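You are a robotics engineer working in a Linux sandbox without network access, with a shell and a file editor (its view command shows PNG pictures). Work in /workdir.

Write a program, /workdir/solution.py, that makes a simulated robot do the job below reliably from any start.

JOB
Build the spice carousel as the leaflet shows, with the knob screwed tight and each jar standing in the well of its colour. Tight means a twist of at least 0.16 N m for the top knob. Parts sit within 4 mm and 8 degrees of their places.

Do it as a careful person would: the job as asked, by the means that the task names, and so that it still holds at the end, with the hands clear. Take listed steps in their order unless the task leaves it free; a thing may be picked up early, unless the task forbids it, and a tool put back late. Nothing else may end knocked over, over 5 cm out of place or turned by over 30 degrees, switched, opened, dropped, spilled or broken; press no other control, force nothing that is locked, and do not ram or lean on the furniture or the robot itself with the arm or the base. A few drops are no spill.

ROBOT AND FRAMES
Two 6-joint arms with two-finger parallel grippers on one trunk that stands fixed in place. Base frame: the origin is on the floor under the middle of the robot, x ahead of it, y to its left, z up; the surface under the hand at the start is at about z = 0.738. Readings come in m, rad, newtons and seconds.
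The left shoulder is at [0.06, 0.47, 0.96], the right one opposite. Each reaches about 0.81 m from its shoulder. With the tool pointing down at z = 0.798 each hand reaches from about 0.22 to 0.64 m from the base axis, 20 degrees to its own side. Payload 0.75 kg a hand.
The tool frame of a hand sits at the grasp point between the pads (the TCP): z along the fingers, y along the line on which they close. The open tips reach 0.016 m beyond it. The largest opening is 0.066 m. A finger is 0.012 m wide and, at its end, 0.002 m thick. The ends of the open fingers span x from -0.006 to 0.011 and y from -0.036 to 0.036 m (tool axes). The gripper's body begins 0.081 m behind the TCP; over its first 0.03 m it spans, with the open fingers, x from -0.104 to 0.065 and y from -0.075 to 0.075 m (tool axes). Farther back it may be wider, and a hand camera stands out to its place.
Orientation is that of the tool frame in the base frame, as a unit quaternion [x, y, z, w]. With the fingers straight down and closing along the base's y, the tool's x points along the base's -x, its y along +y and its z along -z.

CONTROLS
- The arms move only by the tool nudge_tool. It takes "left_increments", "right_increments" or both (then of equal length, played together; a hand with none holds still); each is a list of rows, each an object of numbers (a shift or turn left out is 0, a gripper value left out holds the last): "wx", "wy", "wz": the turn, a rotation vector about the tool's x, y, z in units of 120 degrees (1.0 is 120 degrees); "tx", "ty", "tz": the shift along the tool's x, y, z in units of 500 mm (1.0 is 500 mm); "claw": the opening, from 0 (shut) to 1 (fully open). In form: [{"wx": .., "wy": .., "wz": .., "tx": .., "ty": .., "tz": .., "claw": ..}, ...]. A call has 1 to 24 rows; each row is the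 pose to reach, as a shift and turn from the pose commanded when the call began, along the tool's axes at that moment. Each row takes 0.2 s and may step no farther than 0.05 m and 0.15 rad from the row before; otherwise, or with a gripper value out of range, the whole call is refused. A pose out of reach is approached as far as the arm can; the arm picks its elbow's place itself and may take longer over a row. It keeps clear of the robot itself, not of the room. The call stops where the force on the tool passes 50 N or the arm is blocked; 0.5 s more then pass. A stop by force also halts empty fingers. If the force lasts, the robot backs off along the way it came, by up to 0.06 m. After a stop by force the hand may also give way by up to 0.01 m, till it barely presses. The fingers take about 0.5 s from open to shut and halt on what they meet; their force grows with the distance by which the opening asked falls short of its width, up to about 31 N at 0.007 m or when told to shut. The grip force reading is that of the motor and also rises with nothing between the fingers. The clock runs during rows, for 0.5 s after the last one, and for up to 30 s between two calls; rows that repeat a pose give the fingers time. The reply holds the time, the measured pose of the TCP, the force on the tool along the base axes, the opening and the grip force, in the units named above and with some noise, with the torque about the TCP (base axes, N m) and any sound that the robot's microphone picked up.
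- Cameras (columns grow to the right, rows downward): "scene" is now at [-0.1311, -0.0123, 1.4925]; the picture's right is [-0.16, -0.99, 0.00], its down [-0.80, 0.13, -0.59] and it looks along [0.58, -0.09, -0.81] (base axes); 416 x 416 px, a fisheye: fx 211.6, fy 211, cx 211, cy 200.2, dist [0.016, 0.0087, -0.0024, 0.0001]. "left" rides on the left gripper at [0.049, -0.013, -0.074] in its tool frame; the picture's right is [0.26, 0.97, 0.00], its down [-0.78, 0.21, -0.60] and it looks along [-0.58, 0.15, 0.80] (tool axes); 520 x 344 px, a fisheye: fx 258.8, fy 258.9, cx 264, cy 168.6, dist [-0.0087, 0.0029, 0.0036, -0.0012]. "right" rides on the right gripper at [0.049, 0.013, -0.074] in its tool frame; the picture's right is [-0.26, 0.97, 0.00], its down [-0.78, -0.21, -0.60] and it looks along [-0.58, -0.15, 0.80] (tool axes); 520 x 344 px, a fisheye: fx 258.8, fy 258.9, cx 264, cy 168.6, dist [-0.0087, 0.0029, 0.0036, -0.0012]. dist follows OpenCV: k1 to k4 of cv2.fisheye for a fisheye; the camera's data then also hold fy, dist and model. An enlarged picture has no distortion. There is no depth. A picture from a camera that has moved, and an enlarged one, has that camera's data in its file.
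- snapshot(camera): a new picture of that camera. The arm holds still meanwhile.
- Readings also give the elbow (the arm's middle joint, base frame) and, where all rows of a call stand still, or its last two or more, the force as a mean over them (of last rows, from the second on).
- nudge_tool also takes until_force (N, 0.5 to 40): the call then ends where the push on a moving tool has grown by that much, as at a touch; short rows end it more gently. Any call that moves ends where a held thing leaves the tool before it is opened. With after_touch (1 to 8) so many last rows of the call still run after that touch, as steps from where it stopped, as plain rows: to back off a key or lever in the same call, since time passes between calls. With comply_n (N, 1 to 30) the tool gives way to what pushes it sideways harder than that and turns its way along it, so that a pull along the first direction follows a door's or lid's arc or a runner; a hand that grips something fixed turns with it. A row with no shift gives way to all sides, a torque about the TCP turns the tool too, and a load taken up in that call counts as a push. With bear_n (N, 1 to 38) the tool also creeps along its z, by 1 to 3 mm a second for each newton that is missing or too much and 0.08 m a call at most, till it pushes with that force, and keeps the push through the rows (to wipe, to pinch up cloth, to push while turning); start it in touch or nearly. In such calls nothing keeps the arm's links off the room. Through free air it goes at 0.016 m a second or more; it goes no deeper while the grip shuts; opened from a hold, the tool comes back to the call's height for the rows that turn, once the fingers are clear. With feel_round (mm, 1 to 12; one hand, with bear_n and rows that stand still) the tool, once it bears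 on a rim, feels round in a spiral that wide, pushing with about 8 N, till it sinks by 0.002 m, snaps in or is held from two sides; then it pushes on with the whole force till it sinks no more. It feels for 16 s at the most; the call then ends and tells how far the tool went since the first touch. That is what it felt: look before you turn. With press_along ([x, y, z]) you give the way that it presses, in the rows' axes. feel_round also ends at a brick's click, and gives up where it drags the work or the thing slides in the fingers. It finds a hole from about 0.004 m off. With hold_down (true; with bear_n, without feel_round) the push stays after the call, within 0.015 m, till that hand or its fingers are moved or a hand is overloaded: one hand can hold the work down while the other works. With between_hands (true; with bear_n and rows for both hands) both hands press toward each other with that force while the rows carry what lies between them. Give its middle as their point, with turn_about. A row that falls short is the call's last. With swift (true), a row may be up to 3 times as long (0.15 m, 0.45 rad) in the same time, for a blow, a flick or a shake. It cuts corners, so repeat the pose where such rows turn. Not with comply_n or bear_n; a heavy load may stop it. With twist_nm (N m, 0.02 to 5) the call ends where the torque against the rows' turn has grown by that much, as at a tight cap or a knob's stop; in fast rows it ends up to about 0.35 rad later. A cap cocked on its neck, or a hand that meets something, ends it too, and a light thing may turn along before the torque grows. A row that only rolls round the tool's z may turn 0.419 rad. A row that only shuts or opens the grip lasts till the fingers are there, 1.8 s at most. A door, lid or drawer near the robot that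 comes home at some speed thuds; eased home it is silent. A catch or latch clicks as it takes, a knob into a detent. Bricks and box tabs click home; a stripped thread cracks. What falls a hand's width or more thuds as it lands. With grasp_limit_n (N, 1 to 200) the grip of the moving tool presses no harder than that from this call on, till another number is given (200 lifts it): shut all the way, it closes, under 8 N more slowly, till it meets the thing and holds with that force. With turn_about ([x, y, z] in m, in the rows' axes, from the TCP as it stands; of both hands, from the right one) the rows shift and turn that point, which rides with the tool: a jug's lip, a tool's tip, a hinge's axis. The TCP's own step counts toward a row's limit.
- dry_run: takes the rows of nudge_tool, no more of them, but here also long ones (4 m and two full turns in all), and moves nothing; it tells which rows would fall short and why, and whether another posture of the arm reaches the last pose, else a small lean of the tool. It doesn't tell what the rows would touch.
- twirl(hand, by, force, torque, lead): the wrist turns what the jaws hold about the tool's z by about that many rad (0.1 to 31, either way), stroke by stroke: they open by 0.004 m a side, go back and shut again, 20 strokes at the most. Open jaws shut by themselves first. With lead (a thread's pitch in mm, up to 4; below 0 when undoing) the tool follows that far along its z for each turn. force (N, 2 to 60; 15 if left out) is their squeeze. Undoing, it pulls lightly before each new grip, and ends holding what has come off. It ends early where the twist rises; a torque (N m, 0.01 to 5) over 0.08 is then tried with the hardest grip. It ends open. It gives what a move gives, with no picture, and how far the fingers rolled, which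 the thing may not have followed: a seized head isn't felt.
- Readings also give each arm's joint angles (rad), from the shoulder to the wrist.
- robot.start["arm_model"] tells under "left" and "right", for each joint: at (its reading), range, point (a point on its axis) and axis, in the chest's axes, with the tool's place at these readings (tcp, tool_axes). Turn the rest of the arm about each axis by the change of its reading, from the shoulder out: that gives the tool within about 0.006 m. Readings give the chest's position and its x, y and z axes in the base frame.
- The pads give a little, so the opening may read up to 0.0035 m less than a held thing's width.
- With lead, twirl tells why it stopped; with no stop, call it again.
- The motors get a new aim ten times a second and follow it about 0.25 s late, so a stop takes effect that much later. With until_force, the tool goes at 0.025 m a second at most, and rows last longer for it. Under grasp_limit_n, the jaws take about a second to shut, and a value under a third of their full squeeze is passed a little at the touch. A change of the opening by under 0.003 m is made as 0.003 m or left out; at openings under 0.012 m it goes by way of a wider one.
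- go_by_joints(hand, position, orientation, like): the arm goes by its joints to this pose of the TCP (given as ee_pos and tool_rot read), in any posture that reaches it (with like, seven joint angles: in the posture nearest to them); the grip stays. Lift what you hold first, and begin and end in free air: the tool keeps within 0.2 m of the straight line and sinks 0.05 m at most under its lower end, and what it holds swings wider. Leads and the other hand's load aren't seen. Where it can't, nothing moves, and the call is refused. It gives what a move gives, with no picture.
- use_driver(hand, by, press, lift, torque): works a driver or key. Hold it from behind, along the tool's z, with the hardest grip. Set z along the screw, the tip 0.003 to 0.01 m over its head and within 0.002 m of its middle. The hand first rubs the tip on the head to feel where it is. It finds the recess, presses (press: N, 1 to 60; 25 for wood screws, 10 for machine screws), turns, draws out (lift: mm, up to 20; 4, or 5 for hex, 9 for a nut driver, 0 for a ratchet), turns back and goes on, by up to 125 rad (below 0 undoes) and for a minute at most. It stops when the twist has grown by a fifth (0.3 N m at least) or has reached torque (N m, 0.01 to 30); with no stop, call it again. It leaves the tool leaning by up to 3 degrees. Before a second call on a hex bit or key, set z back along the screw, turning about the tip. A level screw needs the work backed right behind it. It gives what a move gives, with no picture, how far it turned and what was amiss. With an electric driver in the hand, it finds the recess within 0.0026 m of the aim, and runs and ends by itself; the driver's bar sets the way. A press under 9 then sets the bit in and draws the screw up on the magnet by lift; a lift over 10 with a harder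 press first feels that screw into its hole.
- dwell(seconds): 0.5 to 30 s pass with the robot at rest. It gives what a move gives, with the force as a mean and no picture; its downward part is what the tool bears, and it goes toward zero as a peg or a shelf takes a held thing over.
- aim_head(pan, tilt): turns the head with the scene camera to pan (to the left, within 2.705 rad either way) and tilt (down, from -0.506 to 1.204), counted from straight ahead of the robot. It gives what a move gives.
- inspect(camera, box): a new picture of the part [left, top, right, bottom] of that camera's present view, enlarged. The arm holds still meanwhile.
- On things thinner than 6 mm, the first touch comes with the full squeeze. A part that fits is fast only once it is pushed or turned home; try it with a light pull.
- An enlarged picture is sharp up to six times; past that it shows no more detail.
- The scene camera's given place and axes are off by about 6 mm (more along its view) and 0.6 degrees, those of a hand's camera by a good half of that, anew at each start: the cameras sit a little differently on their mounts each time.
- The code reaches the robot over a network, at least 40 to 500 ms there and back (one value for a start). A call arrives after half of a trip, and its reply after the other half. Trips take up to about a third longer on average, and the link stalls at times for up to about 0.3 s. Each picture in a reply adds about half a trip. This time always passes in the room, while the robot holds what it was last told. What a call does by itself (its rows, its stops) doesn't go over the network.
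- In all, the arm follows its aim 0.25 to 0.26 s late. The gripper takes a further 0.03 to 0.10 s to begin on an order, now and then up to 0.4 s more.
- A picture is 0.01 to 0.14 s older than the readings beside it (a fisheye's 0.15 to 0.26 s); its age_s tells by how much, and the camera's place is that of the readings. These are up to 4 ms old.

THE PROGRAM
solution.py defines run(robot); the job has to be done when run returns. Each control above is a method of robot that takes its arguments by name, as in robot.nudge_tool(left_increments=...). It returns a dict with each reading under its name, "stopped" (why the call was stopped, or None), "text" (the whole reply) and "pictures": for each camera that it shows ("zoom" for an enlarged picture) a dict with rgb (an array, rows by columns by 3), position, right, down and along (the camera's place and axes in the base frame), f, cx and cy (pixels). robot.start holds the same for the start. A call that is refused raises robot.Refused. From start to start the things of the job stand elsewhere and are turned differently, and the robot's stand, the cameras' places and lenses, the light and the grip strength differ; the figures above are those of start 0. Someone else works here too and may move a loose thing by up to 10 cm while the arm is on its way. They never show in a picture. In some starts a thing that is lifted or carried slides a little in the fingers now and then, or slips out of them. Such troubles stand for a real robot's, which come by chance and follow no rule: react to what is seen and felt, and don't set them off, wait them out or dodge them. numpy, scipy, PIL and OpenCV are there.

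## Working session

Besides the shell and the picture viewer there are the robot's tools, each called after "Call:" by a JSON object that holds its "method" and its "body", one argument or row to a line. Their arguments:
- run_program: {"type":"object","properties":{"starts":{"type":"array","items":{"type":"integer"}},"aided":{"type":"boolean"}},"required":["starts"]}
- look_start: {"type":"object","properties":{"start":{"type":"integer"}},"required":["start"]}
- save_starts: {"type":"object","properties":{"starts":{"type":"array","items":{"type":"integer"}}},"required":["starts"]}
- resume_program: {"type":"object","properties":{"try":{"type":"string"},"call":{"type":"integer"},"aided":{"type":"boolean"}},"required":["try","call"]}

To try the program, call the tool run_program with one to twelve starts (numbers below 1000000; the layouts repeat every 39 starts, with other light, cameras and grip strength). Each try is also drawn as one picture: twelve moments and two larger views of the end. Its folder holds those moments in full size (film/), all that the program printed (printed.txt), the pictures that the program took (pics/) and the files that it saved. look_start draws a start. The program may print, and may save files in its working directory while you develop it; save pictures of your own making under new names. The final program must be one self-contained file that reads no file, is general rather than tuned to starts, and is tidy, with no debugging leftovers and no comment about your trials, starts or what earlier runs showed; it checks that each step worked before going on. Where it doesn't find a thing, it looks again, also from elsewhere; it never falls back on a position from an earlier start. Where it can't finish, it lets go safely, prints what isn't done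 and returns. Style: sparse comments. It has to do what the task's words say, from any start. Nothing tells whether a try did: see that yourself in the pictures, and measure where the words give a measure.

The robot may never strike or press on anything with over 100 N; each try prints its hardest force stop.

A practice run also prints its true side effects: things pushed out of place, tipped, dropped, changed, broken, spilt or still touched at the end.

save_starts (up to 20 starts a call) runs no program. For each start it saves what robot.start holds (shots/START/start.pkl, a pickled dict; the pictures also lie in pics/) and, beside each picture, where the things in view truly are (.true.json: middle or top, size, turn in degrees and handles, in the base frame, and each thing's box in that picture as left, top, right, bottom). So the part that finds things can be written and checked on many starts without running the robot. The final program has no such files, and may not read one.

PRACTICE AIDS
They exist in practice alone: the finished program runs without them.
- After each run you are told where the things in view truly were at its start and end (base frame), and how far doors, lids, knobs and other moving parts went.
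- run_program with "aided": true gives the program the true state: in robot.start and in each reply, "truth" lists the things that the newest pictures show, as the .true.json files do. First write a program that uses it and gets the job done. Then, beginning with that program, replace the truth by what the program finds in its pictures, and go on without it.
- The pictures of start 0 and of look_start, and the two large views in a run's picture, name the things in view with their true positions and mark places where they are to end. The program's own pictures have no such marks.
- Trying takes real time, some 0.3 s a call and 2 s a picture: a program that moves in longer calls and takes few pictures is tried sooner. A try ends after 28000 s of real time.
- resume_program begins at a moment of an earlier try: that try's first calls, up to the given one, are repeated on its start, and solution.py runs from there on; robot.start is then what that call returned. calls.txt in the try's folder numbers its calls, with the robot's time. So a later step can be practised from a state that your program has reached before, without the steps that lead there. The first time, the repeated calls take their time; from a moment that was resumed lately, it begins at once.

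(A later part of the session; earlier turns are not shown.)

```bash
cd /workdir && cat src/p1_geometry* src/p2_vision*
```

```text
"""Builds the spice carousel in the leaflet's order.

All parts are found and measured by fitting their outlines to the pictures; the same
fit calibrates the arms and cameras. Each step is checked, and after any trouble the
hands are emptied and the table is surveyed anew.
"""
import contextlib
import functools
import itertools
from collections import Counter, namedtuple

import cv2
import numpy as np
from numpy.linalg import inv, norm
from scipy.optimize import linear_sum_assignment
from scipy.spatial import ConvexHull, cKDTree
from scipy.spatial.transform import Rotation

MM = 1e-3
DEG = np.pi / 180
X, Y, Z = np.eye(3)


class Trouble(Exception):
    """A step did not work; it may after a new look at the table."""


# ---------------------------------------------------------------- poses

def pose(shift=(0, 0, 0), turn=(0, 0, 0)):
    shift, turn = np.broadcast_arrays(np.asarray(shift, float), np.asarray(turn, float))
    out = np.zeros(shift.shape[:-1] + (4, 4))
    out[..., :3, :3] = Rotation.from_rotvec(turn.reshape(-1, 3).copy()).as_matrix().reshape(turn.shape + (3,))
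    out[..., :3, 3] = shift
    out[..., 3, 3] = 1
    return out


def about(axis, angle):
    return pose(turn=np.multiply.outer(angle, axis))


def origin(frame):
    return frame[..., :3, 3]


def axis_of(frame):
    return frame[..., :3, 2]


def turn_of(frame):
    return Rotation.from_matrix(frame[..., :3, :3]).as_rotvec()


def tilt_of(frame):
    return np.arccos(np.clip(frame[..., 2, 2], -1, 1))


def apply(frame, points):
    return points @ np.swapaxes(frame[..., :3, :3], -1, -2) + origin(frame)[..., None, :]


def shifted(frame, by):
    return pose(by) @ frame


def unit(vectors):
    return vectors / (norm(vectors, axis=-1, keepdims=True) + 1e-12)


def bearing_of(vector):
    return np.arctan2(vector[..., 1], vector[..., 0])


def level(angle):
    return np.stack([np.cos(angle), np.sin(angle), np.zeros_like(angle)], -1)


def upright(frame, at):
    """The frame set on the point `at` with its z turned straight up the shortest way."""
    out = pose(turn=unit(np.cross(axis_of(frame), Z)) * tilt_of(frame)) @ frame
    out[:3, 3] = at
    return out


def laid(at, heading):
    """A frame on the point `at` whose z lies level along this heading."""
    return pose(at) @ about(Z, heading) @ about(Y, np.pi / 2)


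def spread(xy=0.0, z=0.0, tilt=0.0, yaw=0.0):
    """Standard deviations of a pose, from mm and degrees."""
    return np.array([xy * MM, xy * MM, z * MM, tilt * DEG, tilt * DEG, yaw * DEG])


class Frame:
    def __init__(self, parent=None, local=None):
        self.parent = parent
        self.local = np.eye(4) if local is None else local

    @property
    def pose(self):
        return self.local if self.parent is None else self.parent.pose @ self.local

    @property
    def at(self):
        return origin(self.pose).copy()

    def attach(self, parent, where=None):
        where = self.pose if where is None else where
        self.parent, self.local = parent, inv(parent.pose) @ where

    def lose(self):
        """Cuts the frame loose where it was last known to be."""
        self.parent, self.local = None, self.pose

    def lineage(self):
        return [self] + (self.parent.lineage() if self.parent else [])

    def adjoint(self):
        """Maps a small move in this frame's axes to a twist about the base's origin."""
        axes = self.pose[:3, :3]
        return np.block([[axes, np.cross(self.at, axes.T).T], [np.zeros((3, 3)), axes]])


# ---------------------------------------------------------------- the kit

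STACK = ('bearing', 'large tray', 'column', 'small tray', 'knob')
LOWER = ('red', 'yellow', 'green', 'blue', 'white')
UPPER = ('orange', 'purple', 'black', 'pink')
WELLS = {'large tray': dict(zip(LOWER, 56 * level(np.arange(5) * 72 * DEG))),
         'small tray': dict(zip(UPPER, 48 * level(np.arange(4) * 90 * DEG)))}
WELL_FLOOR, WELL_RIM, FOOT_TOP = 5.0, 16.8, 20.2


def tray_tubes(kind, radius, height):
    wells = [(x, y, 25.3, 22.1, WELL_FLOOR, WELL_RIM, 'tbh') for x, y, _ in WELLS[kind].values()]
    return [(0, 0, 14, 5.2, WELL_FLOOR, height, 'tsh'), (0, 0, radius, 0, 0, WELL_FLOOR, 'tb')] + wells


# Upright tubes: x, y, outer and inner radius, bottom, top (mm, before the kit's scale is
# measured) and which edges show: top, bottom, sides, hole, creases. The first tube is the one to grip.
TUBES = {
    'foot': [(0, 0, 4.95, 0, FOOT_TOP, 203.5, 's'), (0, 0, 3.9, 0, 204, 217.6, 'ts'),
             (0, 0, 66, 0, 0, 8, 'tbs'), (0, 0, 42, 0, 8, 13, ''), (0, 0, 22, 0, 13, 18, '')],
    'bearing': [(0, 0, 20.7, 5.3, 0, 9.9, 'tbshc')],
    'large tray': tray_tubes('large tray', 85.5, 34.1),
    'column': [(0, 0, 13.75, 5.3, 0.4, 61.5, 'tbs'), (0, 0, 12, 5.3, 0, 62, '')],
    'small tray': tray_tubes('small tray', 77.5, 78),
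    'knob': [(0, 0, 15.4, 0, 16, 19.5, 'ts'), (0, 0, 16.2, 0, 6.2, 16, 'bs'), (0, 0, 9, 0, 0, 6.2, '')],
    'jar': [(0, 0, 20.8, 0, 55, 67.7, 'tbs'), (0, 0, 20.9, 0, 12, 40, 's'), (0, 0, 20, 0, 0, 55, '')],
}


class Thing(Frame):
    def __init__(self, kind, colour=None):
        super().__init__()
        self.kind, self.colour = kind, colour
        self.name = f'{colour} {kind}' if colour else kind
        self.shape = np.array([tube[:6] for tube in TUBES[kind]]) * MM
        self.edges = [tube[6] for tube in TUBES[kind]]
        self.scale = 1.0

    @property
    def known(self):
        return not isinstance(self.lineage()[-1], Thing)

    @property
    def lying(self):
        return tilt_of(self.pose) > 1

    @property
    def tubes(self):
        return self.shape * self.scale

    @property
    def height(self):
        return self.tubes[:, 5].max()

    @property
    def radius(self):
        return self.tubes[:, 2].max()

    @property
    def grip_width(self):
        return 2 * self.tubes[0, 2]

    @property
    def middle(self):
        return self.at + axis_of(self.pose) * self.height / 2

    @property
    def top(self):
        return self.at + axis_of(self.pose) * self.height

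    @property
    def bulk(self):
        return np.hypot(self.radius, self.height / 2)

    def outline(self, eye, spacing):
        """Edge points and their tangents in the thing's own frame, as seen from `eye` there."""
        points, tangents = [], []
        for (x, y, outer, inner, low, high), edges in zip(self.tubes, self.edges):
            centre = np.array([x, y, 0])
            for edge, radius, z in (('t', outer, high), ('b', outer, low), ('h', inner, high), ('h', inner, low)):
                if edge not in edges:
                    continue
                count = int(np.clip(2 * np.pi * radius / spacing, 10, 140))
                out = level(np.arange(count) * 2 * np.pi / count)
                rim = centre + radius * out + z * Z
                wall_shows = (((eye - rim) * out).sum(1) > 0) == (edge != 'h')
                face_shows = eye[2] > z if z == high else eye[2] < z
                keep = wall_shows | face_shows if edge == 'b' or 'c' in edges else wall_shows != face_shows
                if edge == 'h' and radius < 0.01:
                    keep[:] = face_shows
                points.append(rim[keep])
                tangents.append(np.cross(Z, out[keep]))
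            away = norm((eye - centre)[:2])
            if 's' in edges and away > 1.2 * outer:
                count = int(min((high - low) * away / norm(eye) / spacing, 50))
                heights = low + (high - low) * (np.arange(count) + 0.5) / max(count, 1)
                for side in (1, -1):
                    foot = centre + outer * level(bearing_of(eye - centre) + side * np.arccos(outer / away))
                    points.append(foot + np.outer(heights, Z))
                    tangents.append(np.tile(Z, (count, 1)))
        return np.vstack(points), np.vstack(tangents)

    def hides(self, points, eye):
        back = inv(self.pose)
        points = apply(back, points)[:, None]
        ray = apply(back, eye[None]) - points + 1e-9
        x, y, outer, inner, low, high = (self.tubes + np.array([0, 0, -1, 1, 1, -1]) * 0.3 * MM).T
        px, py = points[..., 0] - x, points[..., 1] - y
        flat = ray[..., 0] ** 2 + ray[..., 1] ** 2
        nearest = -(px * ray[..., 0] + py * ray[..., 1]) / flat
        wide, narrow = (np.sqrt(np.maximum(nearest ** 2 - (px ** 2 + py ** 2 - r ** 2) / flat, 0))
                        for r in (outer, inner))
        ends = (np.array([low, high])[:, None] - points[..., 2]) / ray[..., 2]
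        enter = np.maximum(np.maximum(nearest - wide, ends.min(0)), 0)
        leave = np.minimum(np.minimum(nearest + wide, ends.max(0)), 1)
        return ((enter < leave) & ((enter < nearest - narrow) | (leave > nearest + narrow))).any(1)

    def distance(self, points):
        points = apply(inv(self.pose), points)[..., None, :]
        x, y, outer, _, low, high = self.tubes.T
        across = np.hypot(points[..., 0] - x, points[..., 1] - y) - outer
        along = np.maximum(low - points[..., 2], points[..., 2] - high)
        outside = np.hypot(np.maximum(across, 0), np.maximum(along, 0))
        return (outside + np.minimum(np.maximum(across, along), 0)).min(-1)

    def pieces(self):
        """Points on each convex piece, in the thing's own frame."""
        for x, y, outer, _, low, high in self.tubes:
            ring = [x, y, 0] + outer * level(np.arange(0, 2 * np.pi, min(0.012 / outer, 0.53)))
            yield np.vstack([ring + z * Z for z in np.linspace(low, high, 2 + int((high - low) / 0.025))])

    def skin(self):
        return np.vstack(list(self.pieces()))


class Leaflet(Thing):
    """The A3 sheet that leans on its stand; its origin is the middle of the lower edge."""
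    height, radius, bulk = 0.265, 0.21, 0.3
    corners = np.array([[0, -210, 4], [0, 210, 4], [152, 210, 265], [152, -210, 265]]) * MM

    def __init__(self):
        Frame.__init__(self)
        self.kind = self.name = 'leaflet'
        self.colour = None

    def outline(self, eye, spacing):
        sides = np.roll(self.corners, -1, 0) - self.corners
        shares = np.linspace(0.02, 0.98, 35)[:, None, None]
        return np.vstack(self.corners + shares * sides), np.tile(unit(sides), (len(shares), 1))

    def hides(self, points, eye):
        return np.zeros(len(points), bool)

    @property
    def middle(self):
        return apply(self.pose, self.corners).mean(0)

    def distance(self, points):
        points = apply(inv(self.pose), points)
        facing = unit(np.cross(self.corners[2] - self.corners[1], Y))
        return np.max([points @ facing, abs(points[..., 1]) - self.radius, points[..., 2] - self.height], 0) - 0.008

    def pieces(self):
        yield self.outline(None, None)[0]


# ---------------------------------------------------------------- the robot's build

UPPER_ARM, ELBOW_OFFSET, FOREARM, HAND = 0.30585, 0.19595, 0.3, 0.1997
JOINT_LOW = np.array([-3.0, -1.2, 0.42, -2.8, 0.2, -2.9])
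JOINT_HIGH = np.array([3.0, 1.2, 2.85, 2.8, 2.12, 2.9])
JOINT_STIFFNESS = np.array([60, 200, 160, 75, 150, 10])
DECK_FRONT, DECK_TOP = 0.2, 0.85
FULL_OPENING, PAD = 0.066, 0.01 * Z


def box(xs, ys, zs):
    return np.array(list(itertools.product(xs, ys, zs))) * MM


@functools.lru_cache(maxsize=None)
def hand_blocks(side, opening_mm):
    """Corners of the convex blocks that make up a hand, in tool axes; the camera is last."""
    half = opening_mm / 2
    knuckle = box((-26, 26), (half + 6, half + 27), [-45])
    finger = [np.vstack([box((-6, 6), (half, half + 2.5), [16]), knuckle]),
              np.vstack([knuckle, box((-20, 20), (half + 6, half + 26), [-81])])]
    bracket = np.vstack([box([-30], (-22, 22), (-116, -140)), box([-107], (-23, 23), (-104, -135))])
    return finger + [block * [1, -1, 1] for block in finger] + [
        box((-20, 20), (-75, 75), (-80, -96)), box((-28, 31), (-75, 75), (-94, -101)),
        box((-33, 24), (-26, 26), (-100, -220)), bracket,
        box((25, 65), (side * 14 - 13, side * 14 + 13), (-65, -88))]


@functools.lru_cache(maxsize=None)
def hand_skin(side, opening_mm):
    points = []
    for block in hand_blocks(side, opening_mm):
        corners = block.reshape(2, 2, 2, 3)
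        sizes = [norm(np.diff(corners, axis=k), axis=-1).max() for k in range(3)]
        grid = np.array(list(itertools.product(*[np.linspace(0, 1, 2 + int(s / 0.014)) for s in sizes])))
        grid = grid[(grid % 1 == 0).any(1)]
        shares = np.stack([1 - grid, grid], -1)
        points.append(np.einsum('na,nb,nc,abcd->nd', shares[:, 0], shares[:, 1], shares[:, 2], corners))
    return np.vstack(points)


def shoulder_of(side):
    """`side` is 1 for the right arm and -1 for the left."""
    return np.array([0.06, -0.47 * side, 0.96])


def forward(side, joints):
    """The elbow, the wrist and the tool's pose."""
    waist, shoulder, elbow, roll, pitch, spin = np.moveaxis(joints, -1, 0)
    base = pose(shoulder_of(side)) @ about(Z, side * waist)
    elbow = base @ about(Y, shoulder + ELBOW_OFFSET) @ pose(UPPER_ARM * Z) @ about(Y, elbow - ELBOW_OFFSET)
    wrist = elbow @ pose(FOREARM * Z) @ about(Z, side * roll) @ about(Y, pitch) @ about(Z, side * spin)
    return origin(elbow), origin(wrist), wrist @ pose(HAND * Z)


def inverse(side, tool):
    reach = origin(tool) - HAND * axis_of(tool) - shoulder_of(side)
    length, heading = norm(reach, axis=-1), bearing_of(reach)
    bend = np.arccos(np.clip((length ** 2 - UPPER_ARM ** 2 - FOREARM ** 2) / (2 * UPPER_ARM * FOREARM), -1, 1))
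    lift = np.arccos(reach[..., 2] / length) - np.arctan2(FOREARM * np.sin(bend), UPPER_ARM + FOREARM * np.cos(bend))
    wrist = about(Y, -lift - bend) @ about(Z, -heading) @ tool
    return np.stack([side * heading, lift - ELBOW_OFFSET, bend + ELBOW_OFFSET,
                     side * np.arctan2(wrist[..., 1, 2], wrist[..., 0, 2]), tilt_of(wrist),
                     side * np.arctan2(wrist[..., 2, 1], -wrist[..., 2, 0])], -1)


def joint_loads(joints):
    """Roughly the torque of the arm's own weight on each joint."""
    _, shoulder, elbow, roll, pitch, _ = np.moveaxis(joints, -1, 0)
    slope = shoulder + elbow
    hand = np.sin(slope) * np.cos(pitch) + np.cos(slope) * np.sin(pitch) * np.cos(roll)
    loads = np.zeros_like(joints)
    loads[..., 2] = 3.4 * np.sin(slope) + 0.6 * hand
    loads[..., 1] = 6.2 * np.sin(shoulder + ELBOW_OFFSET) + loads[..., 2]
    loads[..., 3] = -0.6 * np.sin(slope) * np.sin(pitch) * np.sin(roll)
    loads[..., 4] = 0.6 * (np.cos(slope) * np.sin(pitch) + np.sin(slope) * np.cos(pitch) * np.cos(roll))
    return loads


def yield_per_newton(side, joints):
    """How far each joint gives way to a push on the fingers from below."""
    tools = forward(side, joints[..., None, :] + 1e-6 * np.eye(7, 6))[2]
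    heights = (origin(tools) + 0.01 * axis_of(tools))[..., 2]
    return (heights[..., :6] - heights[..., 6:]) / 1e-6 / JOINT_STIFFNESS


# ---------------------------------------------------------------- pictures

Outline = namedtuple('Outline', 'points pixels normals share')


def sample(image, pixels):
    grid = pixels.reshape(len(pixels), -1, 2).astype(np.float32)
    values = cv2.remap(image, grid, None, cv2.INTER_LINEAR, borderMode=cv2.BORDER_REPLICATE)
    return values.reshape(pixels.shape[:-1] + (-1,))


def given_pose(picture):
    axes = np.column_stack([picture['right'], picture['down'], picture['along']])
    return pose(picture['position'], Rotation.from_matrix(axes).as_rotvec())


class View(Frame):
    """A picture. Its parent is where the calibration puts the camera."""

    def __init__(self, picture, rig, joints=None, blocks=()):
        super().__init__(Frame())
        self.rig, self.joints, self.given = rig, joints, given_pose(picture)
        self.focal = np.array([picture['f'], picture.get('fy', picture['f'])])
        self.centre = np.array([picture['cx'], picture['cy']])
        self.lens = picture.get('dist')
        self.image = cv2.GaussianBlur(picture['rgb'].astype(np.float32), (0, 0), 0.7)
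        self.size = np.array(self.image.shape[1::-1])
        self.fields = {}
        self.recalibrate()
        self.screens = [ConvexHull(apply(inv(self.pose), block)).equations for block in blocks]

    def recalibrate(self):
        self.parent.local = self.rig.camera_pose(self, self.rig.error)

    def rig_jacobian(self):
        step = 1e-6
        errors = self.rig.error + step * np.eye(len(self.rig.error))
        moves = self.rig.camera_pose(self, errors) @ inv(self.parent.local)
        return np.hstack([origin(moves), turn_of(moves)]).T / step

    def project(self, points):
        seen = (points - self.at) @ self.pose[:3, :3]
        if self.lens is None:
            return self.centre + self.focal * seen[..., :2] / np.maximum(seen[..., 2:], 1e-4)
        angle = np.minimum(np.arctan2(norm(seen[..., :2], axis=-1), seen[..., 2]), 1.6)
        radius = angle * np.polyval(np.r_[self.lens[::-1], 1], angle ** 2)
        return self.centre + self.focal * unit(seen[..., :2]) * radius[..., None]

    def on_plane(self, pixels, z):
        flat = (pixels - self.centre) / self.focal
        if self.lens is not None:
            angles = np.linspace(0, 1.4, 200)
            radii = angles * np.polyval(np.r_[self.lens[::-1], 1], angles ** 2)
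            flat = unit(flat) * np.tan(np.interp(norm(flat, axis=-1, keepdims=True), radii, angles))
        ray = flat @ self.pose[:3, :2].T + axis_of(self.pose)
        return self.at + ray * (z - self.at[2]) / np.minimum(ray[..., 2:], -1e-3)

    def inside(self, pixels):
        framed = ((pixels > 3) & (pixels < self.size - 4)).all(-1)
        return framed if self.lens is None else framed & (norm((pixels - self.centre) / self.focal, axis=-1) < 1.02)

    def screened(self, points):
        """Which points the robot itself hides."""
        rays, out = apply(inv(self.pose), points), np.zeros(len(points), bool)
        for planes in self.screens:
            slope = rays @ planes[:, :3].T + 1e-12
            cut = (1.2 * MM - planes[:, 3]) / slope
            out |= np.where(slope < 0, cut, 0).max(1) < np.minimum(np.where(slope > 0, cut, 1).min(1), 1)
        return out

    def edge_field(self, blur):
        """Edge directions as doubled angles, of length near 1 on any clear edge."""
        if blur not in self.fields:
            if blur:
                self.fields[blur] = cv2.GaussianBlur(self.edge_field(0), (0, 0), blur)
            else:
                gx, gy = (cv2.Sobel(self.image, -1, *order) / 8 for order in ((1, 0), (0, 1)))
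                xx, yy, xy = (gx * gx).sum(2), (gy * gy).sum(2), (gx * gy).sum(2)
                power = xx + yy
                floor = 6 + 4 * np.median(power) + 0.3 * cv2.dilate(power, np.ones((5, 5)))
                field = 1.3 * np.dstack([xx - yy, 2 * xy]) / (power + floor)[..., None]
                self.fields[0] = field * self.inside(np.dstack(np.meshgrid(*map(np.arange, self.size))))[..., None]
        return self.fields[blur]

    def nearest_edges(self, outline, window):
        """How far along its normal each outline point finds an edge, and how clear that is."""
        steps = np.arange(-window - 1.5, window + 1.51, 0.5)
        line = outline.pixels[:, None] + steps[:, None] * outline.normals[:, None]
        along = outline.normals[:, None, ::-1] * [1, -1]
        profile = sum(sample(self.image, line + k * along) for k in (-1, 0, 1)) / 3
        slope = cv2.GaussianBlur(norm(profile[:, 2:] - profile[:, :-2], axis=2), (5, 1), 0.8)
        before, here, after, steps = slope[:, :-2], slope[:, 1:-1], slope[:, 2:], steps[2:-2]
        merit = ((here > before) & (here >= after)) * np.sqrt(here) * np.exp(-(steps / window) ** 2)
        best = np.arange(len(merit)), merit.argmax(1)
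        curve = np.minimum(before[best] - 2 * here[best] + after[best], -1e-6)
        offset = steps[best[1]] + np.clip(0.25 * (before[best] - after[best]) / curve, -0.5, 0.5)
        found = outline.pixels + offset[:, None] * outline.normals
        aligned = (sample(self.edge_field(0), found) * doubled(outline.normals)).sum(1)
        return offset, (merit[best] > 0) * np.clip(2.5 * aligned - 0.5, 0, 1)


def doubled(normals):
    return np.column_stack([normals[:, 0] ** 2 - normals[:, 1] ** 2, 2 * normals[:, 0] * normals[:, 1]])


class Scene:
    """What is known of the table and the kit, and the means to fit that to pictures."""

    def __init__(self):
        self.table = Frame(local=pose(0.74 * Z))
        self.parts = {kind: Thing(kind) for kind in TUBES if kind != 'jar'}
        self.jars = {colour: Thing('jar', colour) for colour in LOWER + UPPER}
        self.kit = list(self.parts.values()) + list(self.jars.values())
        self.foot, self.leaflet = self.parts['foot'], Leaflet()
        self.random = np.random.default_rng(0)

    @property
    def things(self):
        return [thing for thing in self.kit + [self.leaflet] if thing.known]

    @property
    def mm(self):
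        return self.foot.scale * MM

    def set_scale(self, scale):
        for thing in self.kit:
            thing.scale = scale

    def riding(self, frame):
        return [thing for thing in self.things if frame in thing.lineage()]

    def others(self, frame):
        return [thing for thing in self.things if frame not in thing.lineage()]

    def support_of(self, thing):
        if thing.colour:
            return self.parts['large tray' if thing.colour in LOWER else 'small tray']
        return self.foot

    def seat_of(self, thing):
        support = self.support_of(thing)
        if thing.colour:
            return origin(support.pose @ pose((WELLS[support.kind][thing.colour] + WELL_FLOOR * Z) * self.mm))
        below = STACK[:STACK.index(thing.kind)]
        return support.at + (FOOT_TOP * self.mm + sum(self.parts[kind].height for kind in below)) * Z

    def mouth_of(self, thing):
        """Where a thing first meets its well or the rod."""
        if thing.colour:
            return self.seat_of(thing) + (WELL_RIM - WELL_FLOOR) * self.mm * Z
        return self.foot.top

    def trays_on(self, frame):
        return [thing for thing in self.riding(frame) if thing.kind in WELLS]

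    def freedom(self, thing, slip, rise=0):
        """The doubts of a thing that may have slid by `slip` mm, and of the trays that turn on it."""
        doubts = {thing: spread(slip, rise, yaw=5)[[2, 1, 0, 5, 4, 3]] if thing.lying else spread(slip, rise)}
        for tray in self.trays_on(thing):
            doubts[tray] = doubts.get(tray, 0) + spread(yaw=4)
        return doubts

    def hidden(self, points, eye, things):
        out = np.zeros(len(points), bool)
        rays = unit(points - eye)
        for thing in things:
            to = thing.middle - eye
            near = ~out & (to @ to - (rays @ to) ** 2 < thing.bulk ** 2)
            if near.any():
                out[near] = thing.hides(points[near], eye)
        return out

    def visible(self, view, points, thing):
        seen = view.inside(view.project(points))
        if seen.any():
            others = [thing] + [other for other in self.things if other is not thing]
            seen[seen] = ~(view.screened(points[seen]) | self.hidden(points[seen], view.at, others))
        return seen

    def outline(self, view, thing, alone=False):
        frame, eye = thing.pose, view.at
        spacing = max(3 * norm(thing.middle - eye) / view.focal[0], 1.2 * MM)
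        points, tangents = thing.outline(apply(inv(frame), eye[None])[0], spacing)
        points, tangents = apply(frame, points), tangents @ frame[:3, :3].T
        seen = ~thing.hides(points, eye) if alone else self.visible(view, points, thing)
        points, pixels = points[seen], view.project(points[seen])
        along = unit(view.project(points + 1e-4 * tangents[seen]) - pixels)
        return Outline(points, pixels, along[:, ::-1] * [1, -1], seen.mean())

    def outlines(self, views, things):
        for view, thing in itertools.product(views, things):
            margin = 1.5 * view.focal[0] * thing.bulk / norm(thing.middle - view.at)
            if (abs(view.project(thing.middle) - view.size / 2) < view.size / 2 + margin).all():
                outline = self.outline(view, thing)
                if len(outline.points) > 5:
                    yield view, thing, outline

    def match(self, views, things):
        """The share of the visible outline that lies on edges, and how much outline is visible."""
        hits, share = [], 0.0
        for view, _, outline in self.outlines(views, things):
            offset, clear = view.nearest_edges(outline, 2)
            hits.append(clear * (abs(offset) < 1.5))
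            share += outline.share
        return (np.concatenate(hits).mean() if hits else 0.0), share

    def search(self, views, frame, doubt, things=None):
        """Moves a thing's or a view's frame, within about its doubt, to where the outlines fit best."""
        seen = {}
        for view, _, outline in self.outlines(views, things or self.riding(frame)):
            seen.setdefault(view, []).append(np.hstack([outline.points, doubled(outline.normals)]))
        if not seen:
            return
        seen = {view: self.random.permutation(np.vstack(rows))[:160] for view, rows in seen.items()}
        count = 200 * int(np.count_nonzero(doubt))
        tries = self.random.normal(size=(3 * count, 6)) * doubt
        tries[0] = 0
        for blur, shrink in ((2.5, 0.4), (1.5, 0.2), (1.5, 0.1), (0, 0.05), (0, 0)):
            moves = pose(tries[:, :3], tries[:, 3:])
            moves = frame.pose @ (inv(moves) if frame in views else moves) @ inv(frame.pose)
            score = sum((sample(view.edge_field(blur), view.project(apply(moves, rows[:, :3]))) * rows[:, 3:]).sum((1, 2))
                        for view, rows in seen.items())
            best = tries[np.argsort(0.15 * ((tries / (doubt + 1e-9)) ** 2).sum(1) - score)[:count // 20]]
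            tries = np.vstack([best, np.repeat(best, 20, 0) + self.random.normal(size=(count, 6)) * doubt * shrink])
        frame.local = frame.local @ pose(best[0, :3], best[0, 3:])

    def fit(self, views, things, doubts, windows=(4, 3, 2, 1.5), rigs=(), scale_doubt=0.0):
        """Least squares on the edges, for the frames in `doubts`, the errors of `rigs` and the kit's scale."""
        priors = {**doubts, **{rig: rig.error_doubt for rig in rigs}, 'scale': np.array([scale_doubt])}
        ends = np.cumsum([len(prior) for prior in priors.values()])
        slots = {key: slice(end - len(prior), end) for (key, prior), end in zip(priors.items(), ends)}
        sigma = np.concatenate(list(priors.values())) + 1e-12
        state = np.zeros(len(sigma))
        for rig in rigs:
            state[slots[rig]] = rig.error
        for view in set(views) & set(doubts):
            state[slots[view]] = np.r_[origin(view.local), turn_of(view.local)]
        state /= sigma
        for window in windows:
            rig_moves = {view: view.rig_jacobian() for view in views if view.rig in rigs}
            blocks = []
            for view, thing, outline in self.outlines(views, things):
                chain = np.zeros((7, len(sigma)))
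                chain[6, slots['scale']] = 1
                for sign, frames in ((1, thing.lineage()), (-1, view.lineage())):
                    for frame in set(frames) & set(doubts):
                        chain[:6, slots[frame]] += sign * frame.adjoint()
                if view in rig_moves:
                    chain[:6, slots[view.rig]] = -rig_moves[view]
                nudged = view.project(outline.points + 1e-6 * np.eye(3)[:, None])
                pull = ((nudged - outline.pixels) * outline.normals).sum(2).T / 1e-6
                slopes = np.column_stack([pull, np.cross(outline.points, pull), ((outline.points - thing.at) * pull).sum(1)])
                offset, clear = view.nearest_edges(outline, window)
                blocks.append((slopes, chain * sigma, offset, clear / (1 + (0.4 * MM * norm(pull, axis=1)) ** 2)))
            step = np.zeros(len(sigma))
            for softness in (1.0, 0.6, 0.4, 0.3, 0.3):
                trust = np.ones(len(sigma))
                for view in set(rig_moves) & set(doubts):
                    trust[slots[view]] = 1 / (1 + ((state + step)[slots[view]] ** 2).sum() / 20)
                normal, gradient = np.diag(trust), -trust * state
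                for slopes, chain, offset, weight in blocks:
                    weight = weight / (1 + ((offset - slopes @ (chain @ step)) / (softness * window)) ** 2)
                    normal += chain.T @ (slopes.T * weight @ slopes) @ chain
                    gradient += chain.T @ (slopes.T @ (weight * offset))
                step = np.linalg.solve(normal, gradient)
            state += step
            step *= sigma
            for frame in doubts:
                frame.local = frame.local @ pose(*step[slots[frame]].reshape(2, 3))
            for rig in rigs:
                rig.error = rig.error + step[slots[rig]]
            for view in rig_moves:
                view.recalibrate()
            self.set_scale(self.foot.scale * (1 + step[-1]))
```

```bash
cd /workdir && cat src/p6_worker.py
```

```text
# ---------------------------------------------------------------- looking

# Where each hand looks from to calibrate itself: x, y to its own side, height over the table (m),
# then its heading from the line to the shoulder, its lean and its spin (degrees).
LOOKOUTS = [(0.42, 0.40, 0.22, 0, 0, 0), (0.36, 0.20, 0.31, 0, 0, 90), (0.36, 0.08, 0.31, 0, 0, -110),
            (0.48, 0.30, 0.16, 0, 0, -60), (0.42, 0.25, 0.22, 45, 35, -150), (0.46, 0.30, 0.22, -40, 35, 150),
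            (0.42, 0.00, 0.28, 0, 20, 0), (0.45, 0.32, 0.13, 50, 30, 0), (0.40, 0.28, 0.12, 0, 0, 130)]
VIEW_SLACK = spread(0.5, 0.5, 0.12, 0.12)


class Looker:
    """Moves the arms through free air and keeps the scene up to date."""

    def __init__(self, robot):
        self.link, self.scene = Link(robot), Scene()
        self.arms = [Arm(self.link, name) for name in ('left', 'right')]
        self.head = Head(self.link, self.arms)
        self.finder, self.planner = Finder(self.scene), Planner(self.scene, self.arms)
        self.pans, self.hold = itertools.cycle((0.0, 0.1, -0.1, 0.25, -0.25)), None

    def move(self, arm, joints):
        if not arm.aim_known:
            arm.find_aim()
        arm.follow(self.planner.route(arm, joints))

    def rest(self, arm):
        if abs(arm.joints - arm.rest).max() > 0.1:
            self.move(arm, arm.rest)

    def withdraw(self, arm):
        """Takes the arm to its rest over the top of anything, wherever that may stand."""
        if abs(arm.joints - arm.rest).max() > 0.1:
            arm.follow([arm.line(raised(arm.pose, max(self.scene.table.at[2] + 0.33 - arm.at[2], 0))), arm.rest])

    def travel(self, arm, tool):
        arm.sink(-arm.sunk)
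        for other in self.arms:
            if other is not arm:
                self.rest(other)
        self.move(arm, within_stops(arm.joints_for(tool)))
        self.watch()

    def close_up(self, thing):
        return self.head.enlarge(thing.middle, thing.bulk + 0.02)

    def watch(self):
        """Checks that all things on the table are still where they were."""
        scene, wide = self.scene, self.head.look()
        for thing in scene.kit:
            if thing.parent is scene.table:
                match, share = scene.match([wide], scene.riding(thing))
                if share > 0.5 and match < FAINT_MATCH:
                    self.locate([self.close_up(thing)], thing)

    def table_views(self):
        for arm in self.arms:
            self.withdraw(arm)
        self.head.look()
        spots = itertools.product((0.33, 0.62), (0.42, 0.14, -0.14, -0.42), self.scene.table.at[2:] + 0.03)
        return [self.head.enlarge(np.array(spot), 0.21) for spot in spots]

    def hand_views(self, arm):
        """Pictures from those lookouts that are clear of everything, lined up with the things known."""
        scene = self.scene
        for x, y, height, *angles in LOOKOUTS:
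            spot = np.array([x, -arm.side * y, scene.table.at[2] + height])
            heading, lean, spin = np.array(angles) * DEG * [arm.side, 1, arm.side]
            tool = pose(spot, (bearing_of(spot - arm.shoulder) + heading) * Z) @ about(Y, np.pi - lean) @ about(Z, spin)
            joints = arm.joints_for(tool).clip(JOINT_LOW, JOINT_HIGH)
            if self.planner.gaps(self.planner.sweep(arm, joints[None], arm.opening), scene.things).min() > 0.02:
                self.travel(arm, arm.tool_at(joints))
                view = arm.look()
                scene.search([view], view, spread(12, 12, 4, 4), scene.things)
                scene.fit([view], scene.things, {view: spread(20, 20, 5, 5)}, (6, 4, 3, 2))
                if scene.match([view], scene.things)[0] > 0.6:
                    yield view

    def calibrate(self, views):
        scene = self.scene
        doubts = {thing: spread(20, yaw=3) for thing in scene.things}
        doubts.update({view: VIEW_SLACK for view in views if view.rig is not self.head})
        doubts[scene.table] = spread(z=10)
        scene.fit(views, scene.things, doubts, rigs=self.arms + [self.head], scale_doubt=0.05)

    def first_survey(self):
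        scene, finder = self.scene, self.finder
        for thing in scene.things:
            thing.parent = None
        self.link.call('aim_head', pan=next(self.pans), tilt=0.9)
        views = self.table_views()
        if not finder.find_foot(views):
            raise Trouble('the foot cannot be seen')
        finder.find_leaflet([self.head.wide] + views)
        finder.find(views)
        for arm in self.arms:
            for count, view in enumerate(self.hand_views(arm), 1):
                views.append(view)
                if count in (1, 3):
                    self.calibrate(views)
            if sum(view.rig is arm for view in views) < 4:
                raise Trouble(f'the {arm.name} hand cannot find its bearings')
            self.calibrate(views)
        self.review(views)
        self.calibrate(views)
        if not all(thing.known for thing in scene.kit):
            self.survey()
        self.planner.mark_table()

    def survey(self):
        """Finds all things anew, from the head and, if that is not enough, from the hands."""
        views = self.table_views()
        for thing in self.scene.kit:
            if thing.parent is self.scene.table:
                self.finder.try_place(views, thing, thing.pose)
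                self.track(views, self.scene.freedom(thing, 3))
        self.review(views)
        lookouts = (view for arm in self.arms if not self.scene.riding(arm) for view in self.hand_views(arm))
        while not all(thing.known for thing in self.scene.kit):
            more = list(itertools.islice(lookouts, 3))
            if not more:
                self.finder.ghosts.clear()
                return
            self.finder.find(views + more)

    def review(self, views):
        """Forgets the places of things that are not seen there, and looks for all that are missing."""
        scene, finder = self.scene, self.finder
        for thing in scene.kit:
            if thing.parent is scene.table or thing.parent in scene.trays_on(scene.table):
                match, share = scene.match(views, scene.riding(thing))
                if share > 0.4 and match < FAIR_MATCH and (thing.parent is scene.table or finder.stain(views, thing, [thing])):
                    thing.lose()
        nearly_placed = [thing for thing in scene.kit if not thing.parent and scene.support_of(thing) in scene.riding(scene.foot)
                         and norm((thing.at - scene.seat_of(thing))[:2]) < 0.05]
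        for thing in nearly_placed:
            finder.find_at_place(views, thing, CLEAR_MATCH)
        finder.find(views)
        for thing in nearly_placed:
            if not thing.parent:
                finder.find_at_place(views, thing, SURE_MATCH - 0.1)

    def track(self, views, doubts):
        """Fits things that should be about where they are thought to be; returns their match, or 0 if lost."""
        scene, tried = self.scene, []
        things, start = scene.riding(next(iter(doubts))), {thing: thing.local for thing in doubts}
        for reach in (0, 1, 3):
            for thing, doubt in doubts.items():
                thing.local = start[thing]
            for thing, doubt in doubts.items() if reach else ():
                scene.search(views, thing, reach * doubt)
            scene.fit(views, things, doubts, (6, 4, 2))
            scene.fit(views, things, doubts, (3, 2, 1.5))
            match = scene.match(views, things)[0]
            tried.append((match - 0.03 * reach, match, reach, {thing: thing.local for thing in doubts}))
            if tried[-1][0] > CLEAR_MATCH:
                break
        _, match, _, best = max(tried)
        for thing in doubts:
            thing.local = (best if match > FAIR_MATCH else start)[thing]
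        return match * (match > FAIR_MATCH)

    def locate(self, views, thing, slip=3, rise=0):
        if not self.track(views, self.scene.freedom(thing, slip, rise)):
            if thing.radius < 0.03:
                self.finder.ghosts.append(thing.middle)
                thing.parent = None
            raise Trouble(f'the {thing.name} is not where it was thought to be')

    def sight(self, arm, thing):
        """Locates a thing on the table from the hand, and by it the hand's own height."""
        height = thing.at[2]
        self.locate([arm.look()], thing, rise=2)
        arm.sink(thing.at[2] - height)
        thing.attach(thing.parent, raised(thing.pose, height - thing.at[2]))
```

```bash
cd /workdir && cat src/p7_job.py
```

```text
# ---------------------------------------------------------------- handling things

PAD_SLIP = np.array([3 * MM, 0, 3 * MM, 0, 8 * DEG, 0])


class Handler(Looker):
    """Picks things up and sets them down."""

    def ground_under(self, thing):
        """What would bear the held thing if the fingers opened, if anything."""
        scene = self.scene
        if thing is scene.foot or apply(thing.pose, thing.skin())[:, 2].min() < scene.table.at[2] + 4 * MM:
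            return scene.table
        from_mouth = thing.at - self.scene.mouth_of(thing)
        return self.scene.support_of(thing) if norm(from_mouth[:2]) < 0.02 and from_mouth[2] < -3 * MM else None

    def is_gripped(self, arm, thing):
        return -5 * MM < arm.opening - thing.grip_width < 4 * MM

    def grip(self, hold):
        self.hold, arm, thing = hold, hold.arm, hold.thing
        arm.set_opening(thing.grip_width + TAKE_SLACK)
        self.travel(arm, backed(hold.tool, STAND_OFF))
        for near, across in ((backed(hold.tool, 0.027), 2.5 * MM), (raised(hold.tool, 4 * MM), 1.2 * MM)):
            self.sight(arm, thing if thing.parent is self.scene.table else self.scene.foot)
            moved = thing.pose @ inv(hold.place)
            arm.settle(moved @ near, across, 4 * MM)
        arm.settle(moved @ hold.tool, 2 * MM, MM + thing.height / 40)
        self.close_on(arm, thing)

    def close_on(self, arm, thing):
        arm.set_opening(0)
        if not self.is_gripped(arm, thing):
            arm.set_opening(thing.grip_width + TAKE_SLACK)
            raise Trouble(f'the fingers missed the {thing.name}')
        thing.attach(arm)
        thing.local[1, 3] = 0

    def take(self, hold):
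        self.grip(hold)
        hold.arm.slide(raised(hold.arm.pose, LIFT))
        self.gauge(hold.arm, hold.thing)

    def gauge(self, arm, thing, least=FAIR_MATCH):
        """Measures how a thing sits in the hand, also if it has slid or swung between the pads."""
        scene, views = self.scene, [arm.look()]
        if not self.is_gripped(arm, thing):
            raise Trouble(f'the {thing.name} has left the hand')
        doubt = spread(1.5, 1.5, 2, 2) if thing.kind in WELLS else spread(1.5, 1, 0.1 if thing.kind == 'knob' else 1)
        match, place = self.track(views, {thing: doubt}), thing.pose
        if match < SURE_MATCH:
            thing.attach(Frame(arm, pose(PAD)))
            slid = self.track(views, {thing.parent: PAD_SLIP, thing: doubt / 3})
            thing.attach(arm, thing.pose if slid > match + 0.1 else place)
            if max(match, slid) < least:
                raise Trouble(f'the {thing.name} does not sit well in the hand')
        return views

    def tool_for(self, thing, spot):
        """The tool's pose that stands the held thing upright on this spot."""
        return upright(thing.pose, spot) @ inv(thing.local)

    def let_go(self, arm, thing, ground):
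        scene = self.scene
        arm.relax()
        arm.set_opening(thing.grip_width + RELEASE_SLACK)
        if ground is scene.table:
            spot = np.r_[thing.at[:2], ground.at[2] + thing.radius * thing.lying]
        elif ground is scene.foot:
            spot = np.r_[thing.at[:2], max(thing.at[2], self.scene.seat_of(thing)[2])]
            ground.attach(scene.table, shifted(ground.pose, (spot - ground.at) * [1, 1, 0]))
        else:
            spot = self.scene.seat_of(thing)
        thing.attach(ground, laid(spot, bearing_of(axis_of(thing.pose))) if thing.lying else upright(thing.pose, spot))

    def release(self, arm, thing, ground):
        self.let_go(arm, thing, ground)
        arm.slide(backed(arm.pose, STAND_OFF), 0.012)

    def set_down(self, hold):
        arm, thing, table = hold.arm, hold.thing, self.scene.table
        self.travel(arm, raised(hold.tool, LIFT))
        self.gauge(arm, thing, least=0)
        tool = hold.tool if thing.lying else self.tool_for(thing, origin(hold.place))
        arm.slide(raised(tool, 6 * MM))
        arm.slide(tool, 0.003, touching=True)
        if thing.at[2] > origin(hold.place)[2] + 8 * MM:
            raise Trouble(f'the {thing.name} does not come down on the table')
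        self.release(arm, thing, table)
        self.sight(arm, thing)

    def clear_away(self, thing, keep_clear, onward=None, depth=0):
        """Moves a thing to a free spot, and first whatever is in the way of that."""
        for _ in range(4 if depth < 3 else 0):
            move = self.planner.relay(thing, keep_clear, onward) if onward else self.planner.aside(thing, keep_clear)
            move = move or thing.lying and self.planner.lay_anew(thing, keep_clear)
            if not move:
                break
            if not move.take.blockers:
                self.take(move.take)
                return self.set_down(move.put)
            self.clear_away(move.take.blockers[0], np.vstack([keep_clear, move.take.swept]), depth=depth + 1)
        self.planner.hemmed_in[thing] += 1
        raise Trouble(f'there is no way to move the {thing.name}')

    def free_hand(self):
        """Gets the working hand out into free air; it keeps only what would fall."""
        arm, thing = self.hold.arm, self.hold.thing
        arm.act('dwell', seconds=1.5)
        if thing.parent is arm and not self.is_gripped(arm, thing):
            thing.lose()
            arm.set_opening(arm.opening + RELEASE_SLACK)
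        if thing.parent is not arm:
            arm.slide(backed(arm.pose, STAND_OFF / 2), touching=True)
        elif self.ground_under(thing):
            self.release(arm, thing, self.ground_under(thing))

    def recover(self):
        """Empties the hands and finds out how things stand."""
        hold, planner = self.hold, self.planner
        if hold:
            planner.failed_holds.append(hold)
            self.free_hand()
        self.survey()
        if hold and hold.thing.parent is hold.arm:
            move = planner.aside(hold.thing, planner.surround(self.scene.foot.at), takes={(hold.arm, hold.lean): hold})
            self.set_down(move.put if move else hold)
        self.hold = None

    def stand_down(self):
        """Lowers what is still held till something bears it, lets go and takes the hands away."""
        for arm in self.arms:
            if self.scene.riding(arm):
                with contextlib.suppress(Trouble):
                    down = raised(arm.pose, self.scene.table.at[2] + 0.018 - arm.at[2])
                    arm.follow([arm.line(down)], 0.008, True, until_force=15)
            with contextlib.suppress(Trouble):
                arm.set_opening(arm.opening + RELEASE_SLACK)
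                self.withdraw(arm)


# ---------------------------------------------------------------- the job

STEPS = ('bearing', 'large tray', *LOWER, 'column', 'small tray', 'knob', *UPPER)
STROKE, FIRM_PRESS, FOOT_LIFT = 0.018, 17.0, 6.5
SNUG_TWIST, LEAST_TWIST, TIGHT_TWIST = 0.1, 0.19, 0.27
SPIN_END = 2.8
PATIENCE = 7


class Builder(Handler):
    def __init__(self, robot):
        super().__init__(robot)
        self.steps = [{**self.scene.parts, **self.scene.jars}[step] for step in STEPS]
        self.work_spot, self.knob_twist, self.pushes = None, 0.0, Counter()

    def place_foot(self):
        """Slides the foot to where both arms can work on it; it is too heavy to lift."""
        planner, foot = self.planner, self.scene.foot
        for spot in planner.work_spots()[:40]:
            if norm(spot.at - foot.at) < 0.012 or planner.drag(spot.at - foot.at):
                break
        else:
            raise Trouble('there is no place for the foot')
        for blocker in spot.blockers:
            if blocker.distance(spot.ground).min() < 0.01:
                self.clear_away(blocker, spot.ground)
        for _ in range(6):
            hold = norm(spot.at - foot.at) > 0.012 and planner.drag(spot.at - foot.at)
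            if not hold:
                break
            if hold.blockers:
                self.clear_away(hold.blockers[0], np.vstack([spot.ground, hold.swept]))
            else:
                self.drag_foot(hold, spot.at)
        if norm(spot.at - foot.at) > 0.02:
            raise Trouble('the foot does not come to its place')
        self.work_spot = spot.at

    def drag_foot(self, hold, spot):
        arm, foot = hold.arm, hold.thing
        self.grip(hold)
        arm.haul(shifted(arm.pose, spot - foot.at), FOOT_LIFT)
        self.release(arm, foot, self.scene.table)
        self.sight(arm, foot)

    def insert(self, hold, depth):
        """Lowers the held thing by `depth` into its place, trying aside while it lands on a rim."""
        arm, thing, foot = hold.arm, hold.thing, self.scene.foot
        self.travel(arm, shifted(hold.tool, self.scene.mouth_of(thing) + HOVER * Z - origin(hold.place)))
        for count in range(12):
            if not self.track(self.gauge(arm, thing), self.scene.freedom(foot, 1)):
                self.head.look()
                self.locate([self.close_up(foot)], foot, 1)
            aside = 0.8 * MM * np.sqrt(max(count - 1, 0)) * level(count * 137.5 * DEG)
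            tool = self.tool_for(thing, self.scene.mouth_of(thing) + aside)
            arm.slide(raised(tool, 9 * MM))
            arm.settle(raised(tool, 4 * MM), (0.9 if thing.colour else 0.5) * MM, 2.5 * MM, origin(thing.local), 6)
            arm.slide(shifted(arm.pose, arm.miss(raised(tool, -depth), origin(thing.local))), 0.003, touching=True)
            if thing.at[2] < self.scene.mouth_of(thing)[2] - 0.45 * depth:
                return
            arm.slide(raised(tool, HOVER))
        raise Trouble(f'the {thing.name} does not go into its place')

    def work_down(self, arm, thing):
        """Slides the held thing down the rod; where it sticks, presses on it and twists it to and fro."""
        place, seat = upright(thing.pose, thing.at * [1, 1, 0]), self.scene.seat_of(thing)[2]
        press, step, stalls = 0.0, STROKE, 0
        self.pushes[thing] += 1
        for count in range(1, 70):
            start = thing.at[2]
            end = max(start - step, seat - 2 * MM)
            turns = self.planner.twist(arm, thing, raised(place, max(end - STROKE, seat))) if press else np.zeros(3)
            tools = raised(place, np.linspace(start, end, len(turns))) @ about(Z, turns) @ inv(thing.local)
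            arm.follow([arm.joints_for(tools)[1:]], 0.021 if press else 0.006, True, press)
            if press and count % 6 == 0 or thing.at[2] < seat + 3 * MM:
                self.gauge(arm, thing)
            gain, to_go = start - thing.at[2], thing.at[2] - seat
            stalls = (stalls + 1) * (gain < MM)
            if to_go < MM or stalls > (1 if to_go < 3 * MM else 5):
                return
            press = np.clip(press + (4 if gain < 0.7 * STROKE else -6), 0, FIRM_PRESS + 2 * stalls)
            step = np.clip(gain, 0, STROKE) if press else STROKE

    def regrip(self, arm, knob):
        """Lets go of the knob, turns the hand back and takes the knob again right on its axis.
        Returns the twist that the empty hand reads."""
        self.let_go(arm, knob, self.scene.foot)
        arm.spin(-SPIN_END, 0.4)
        idle = arm.turn_on(0.06)
        if not self.track([arm.look()], {knob: spread(2, 1.5)}):
            raise Trouble('the knob is not seen on its thread')
        tool = self.planner.tools_on(knob, np.eye(4), 0)[0]
        arm.settle(upright(arm.pose @ inv(tool), knob.at) @ tool, 0.6 * MM, 1.5 * MM)
        self.close_on(arm, knob)
        return idle

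    def tighten(self, arm, idle):
        """Turns on in small steps till the knob bears the twist, and returns the most that it bore."""
        arm.relax(FIRM_PRESS)
        twists, most = [0, 0], 0.0
        while most < TIGHT_TWIST and len(twists) < 32:
            twists.append(arm.turn_on(0.025) - idle)
            most = max(most, np.mean(twists[-3:]))
        return most

    def screw_down(self, arm, knob):
        """Runs the knob down stroke by stroke. Pressing on it keeps the foot from turning along."""
        idle, self.knob_twist = [], 0.0
        for _ in range(16):
            arm.relax(6.0)
            snug = arm.spin(SPIN_END, 0.12, twist_nm=SNUG_TWIST)
            seated = knob.at[2] < self.scene.seat_of(knob)[2] + 5 * MM
            if snug and not seated:
                arm.spin(-SPIN_END, 0.12)
            idle.append(self.regrip(arm, knob))
            if seated and (snug or len(idle) > 8):
                before, self.knob_twist = self.knob_twist, self.tighten(arm, np.mean(idle))
                if self.knob_twist > TIGHT_TWIST or min(before, self.knob_twist) > LEAST_TWIST:
                    return
        raise Trouble('the knob does not get tight')

    def fasten(self, arm, thing):
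        """Takes the held thing the rest of its way, lets go and sees how it sits."""
        scene = self.scene
        if thing.kind == 'knob' and self.hold.lean == 0:
            self.screw_down(arm, thing)
        elif thing.kind in STACK[:-1]:
            self.work_down(arm, thing)
        self.release(arm, thing, self.scene.support_of(thing))
        views = [arm.look()]
        if thing.kind == 'knob':
            self.survey()
        self.head.look()
        views.append(self.close_up(scene.foot))
        doubts = scene.freedom(scene.foot, 3, 1.5)
        doubts[thing] = doubts.get(thing, 0) + (spread(1.5) if thing.colour else spread(z=2))
        if not self.track(views, doubts) or scene.match(views, [thing])[0] < FAIR_MATCH:
            raise Trouble(f'the {thing.name} is not seen in its place')
        if self.pushes[thing] > 2 and not self.is_done(thing):
            raise Trouble(f'the {thing.name} does not go all the way down')

    def is_done(self, thing):
        if not thing.known or thing.parent is not self.scene.support_of(thing):
            return False
        off = thing.at - self.scene.seat_of(thing)
        if thing.kind == 'knob':
            return self.knob_twist > LEAST_TWIST and off[2] < 5 * MM
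        proud = np.clip(1 + 1.5 * self.pushes[thing], 2.5, 5.5) * MM
        return norm(off[:2]) < 4 * MM and off[2] < proud and tilt_of(thing.pose) < 6 * DEG

    def bring(self, thing):
        """Makes one move toward getting this thing to its place."""
        scene, planner = self.scene, self.planner
        seat, keep_clear = self.scene.seat_of(thing), planner.surround(scene.foot.at)
        rise = self.scene.mouth_of(thing)[2] + HOVER - seat[2]
        screwing = thing.kind == 'knob' and (thing.parent is scene.foot or not planner.hemmed_in[thing])
        puts = planner.puts(thing, pose(seat), rise, itertools.product(self.arms, [0] if screwing else LEANS))
        if not puts:
            raise Trouble(f'the place of the {thing.name} is out of reach')
        if thing.parent is scene.foot:
            move = planner.pair(puts, puts)
        else:
            move = planner.pair(planner.takes(thing, thing.pose, {lean for _, lean in puts}), puts)
        if not move:
            self.clear_away(thing, keep_clear, puts)
        elif move.take.blockers or move.put.blockers:
            blocker = (move.take.blockers + move.put.blockers)[0]
            self.clear_away(blocker, np.vstack([keep_clear, move.take.swept, move.put.swept]))
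        elif thing.parent is scene.foot:
            self.grip(move.put._replace(tool=shifted(move.put.tool, thing.at - seat), place=thing.pose))
            self.fasten(move.put.arm, thing)
        else:
            self.take(move.take)
            self.insert(move.put, {'jar': 13, 'knob': 4}.get(thing.kind, 8) * MM)
            self.fasten(move.put.arm, thing)

    def open_steps(self):
        return [thing for thing in self.steps if not self.is_done(thing)]

    def work(self):
        """Does the next thing that is due; tells whether the carousel is finished."""
        foot = self.scene.foot
        if self.planner.borders is None:
            self.first_survey()
        elif not self.open_steps():
            for arm in self.arms:
                self.rest(arm)
            self.survey()
            return not self.open_steps()
        elif not (foot.known and self.open_steps()[0].known):
            raise Trouble('a part that is due cannot be seen')
        elif self.work_spot is None or norm(foot.at - self.work_spot) > 0.03 and len(self.scene.riding(foot)) == 1:
            self.place_foot()
        else:
            self.bring(self.open_steps()[0])
        return False

    def build(self):
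        troubles, upset = Counter(), False
        for _ in range(70):
            try:
                if upset and self.planner.borders is not None:
                    self.recover()
                upset = False
                if max(troubles.values(), default=0) > PATIENCE or self.work():
                    return
            except (Trouble, ValueError) as trouble:
                print(f'Looking again, since {trouble}.')
                upset = True
                troubles[len(self.open_steps())] += 1
                if max(troubles.values()) > PATIENCE + 2:
                    return


def run(robot):
    builder = Builder(robot)
    builder.build()
    builder.stand_down()
    left = ', '.join(thing.name for thing in builder.open_steps())
    print(f'Not done: {left}.' if left else f'The carousel is built; the knob took {builder.knob_twist:.2f} N m.')
```

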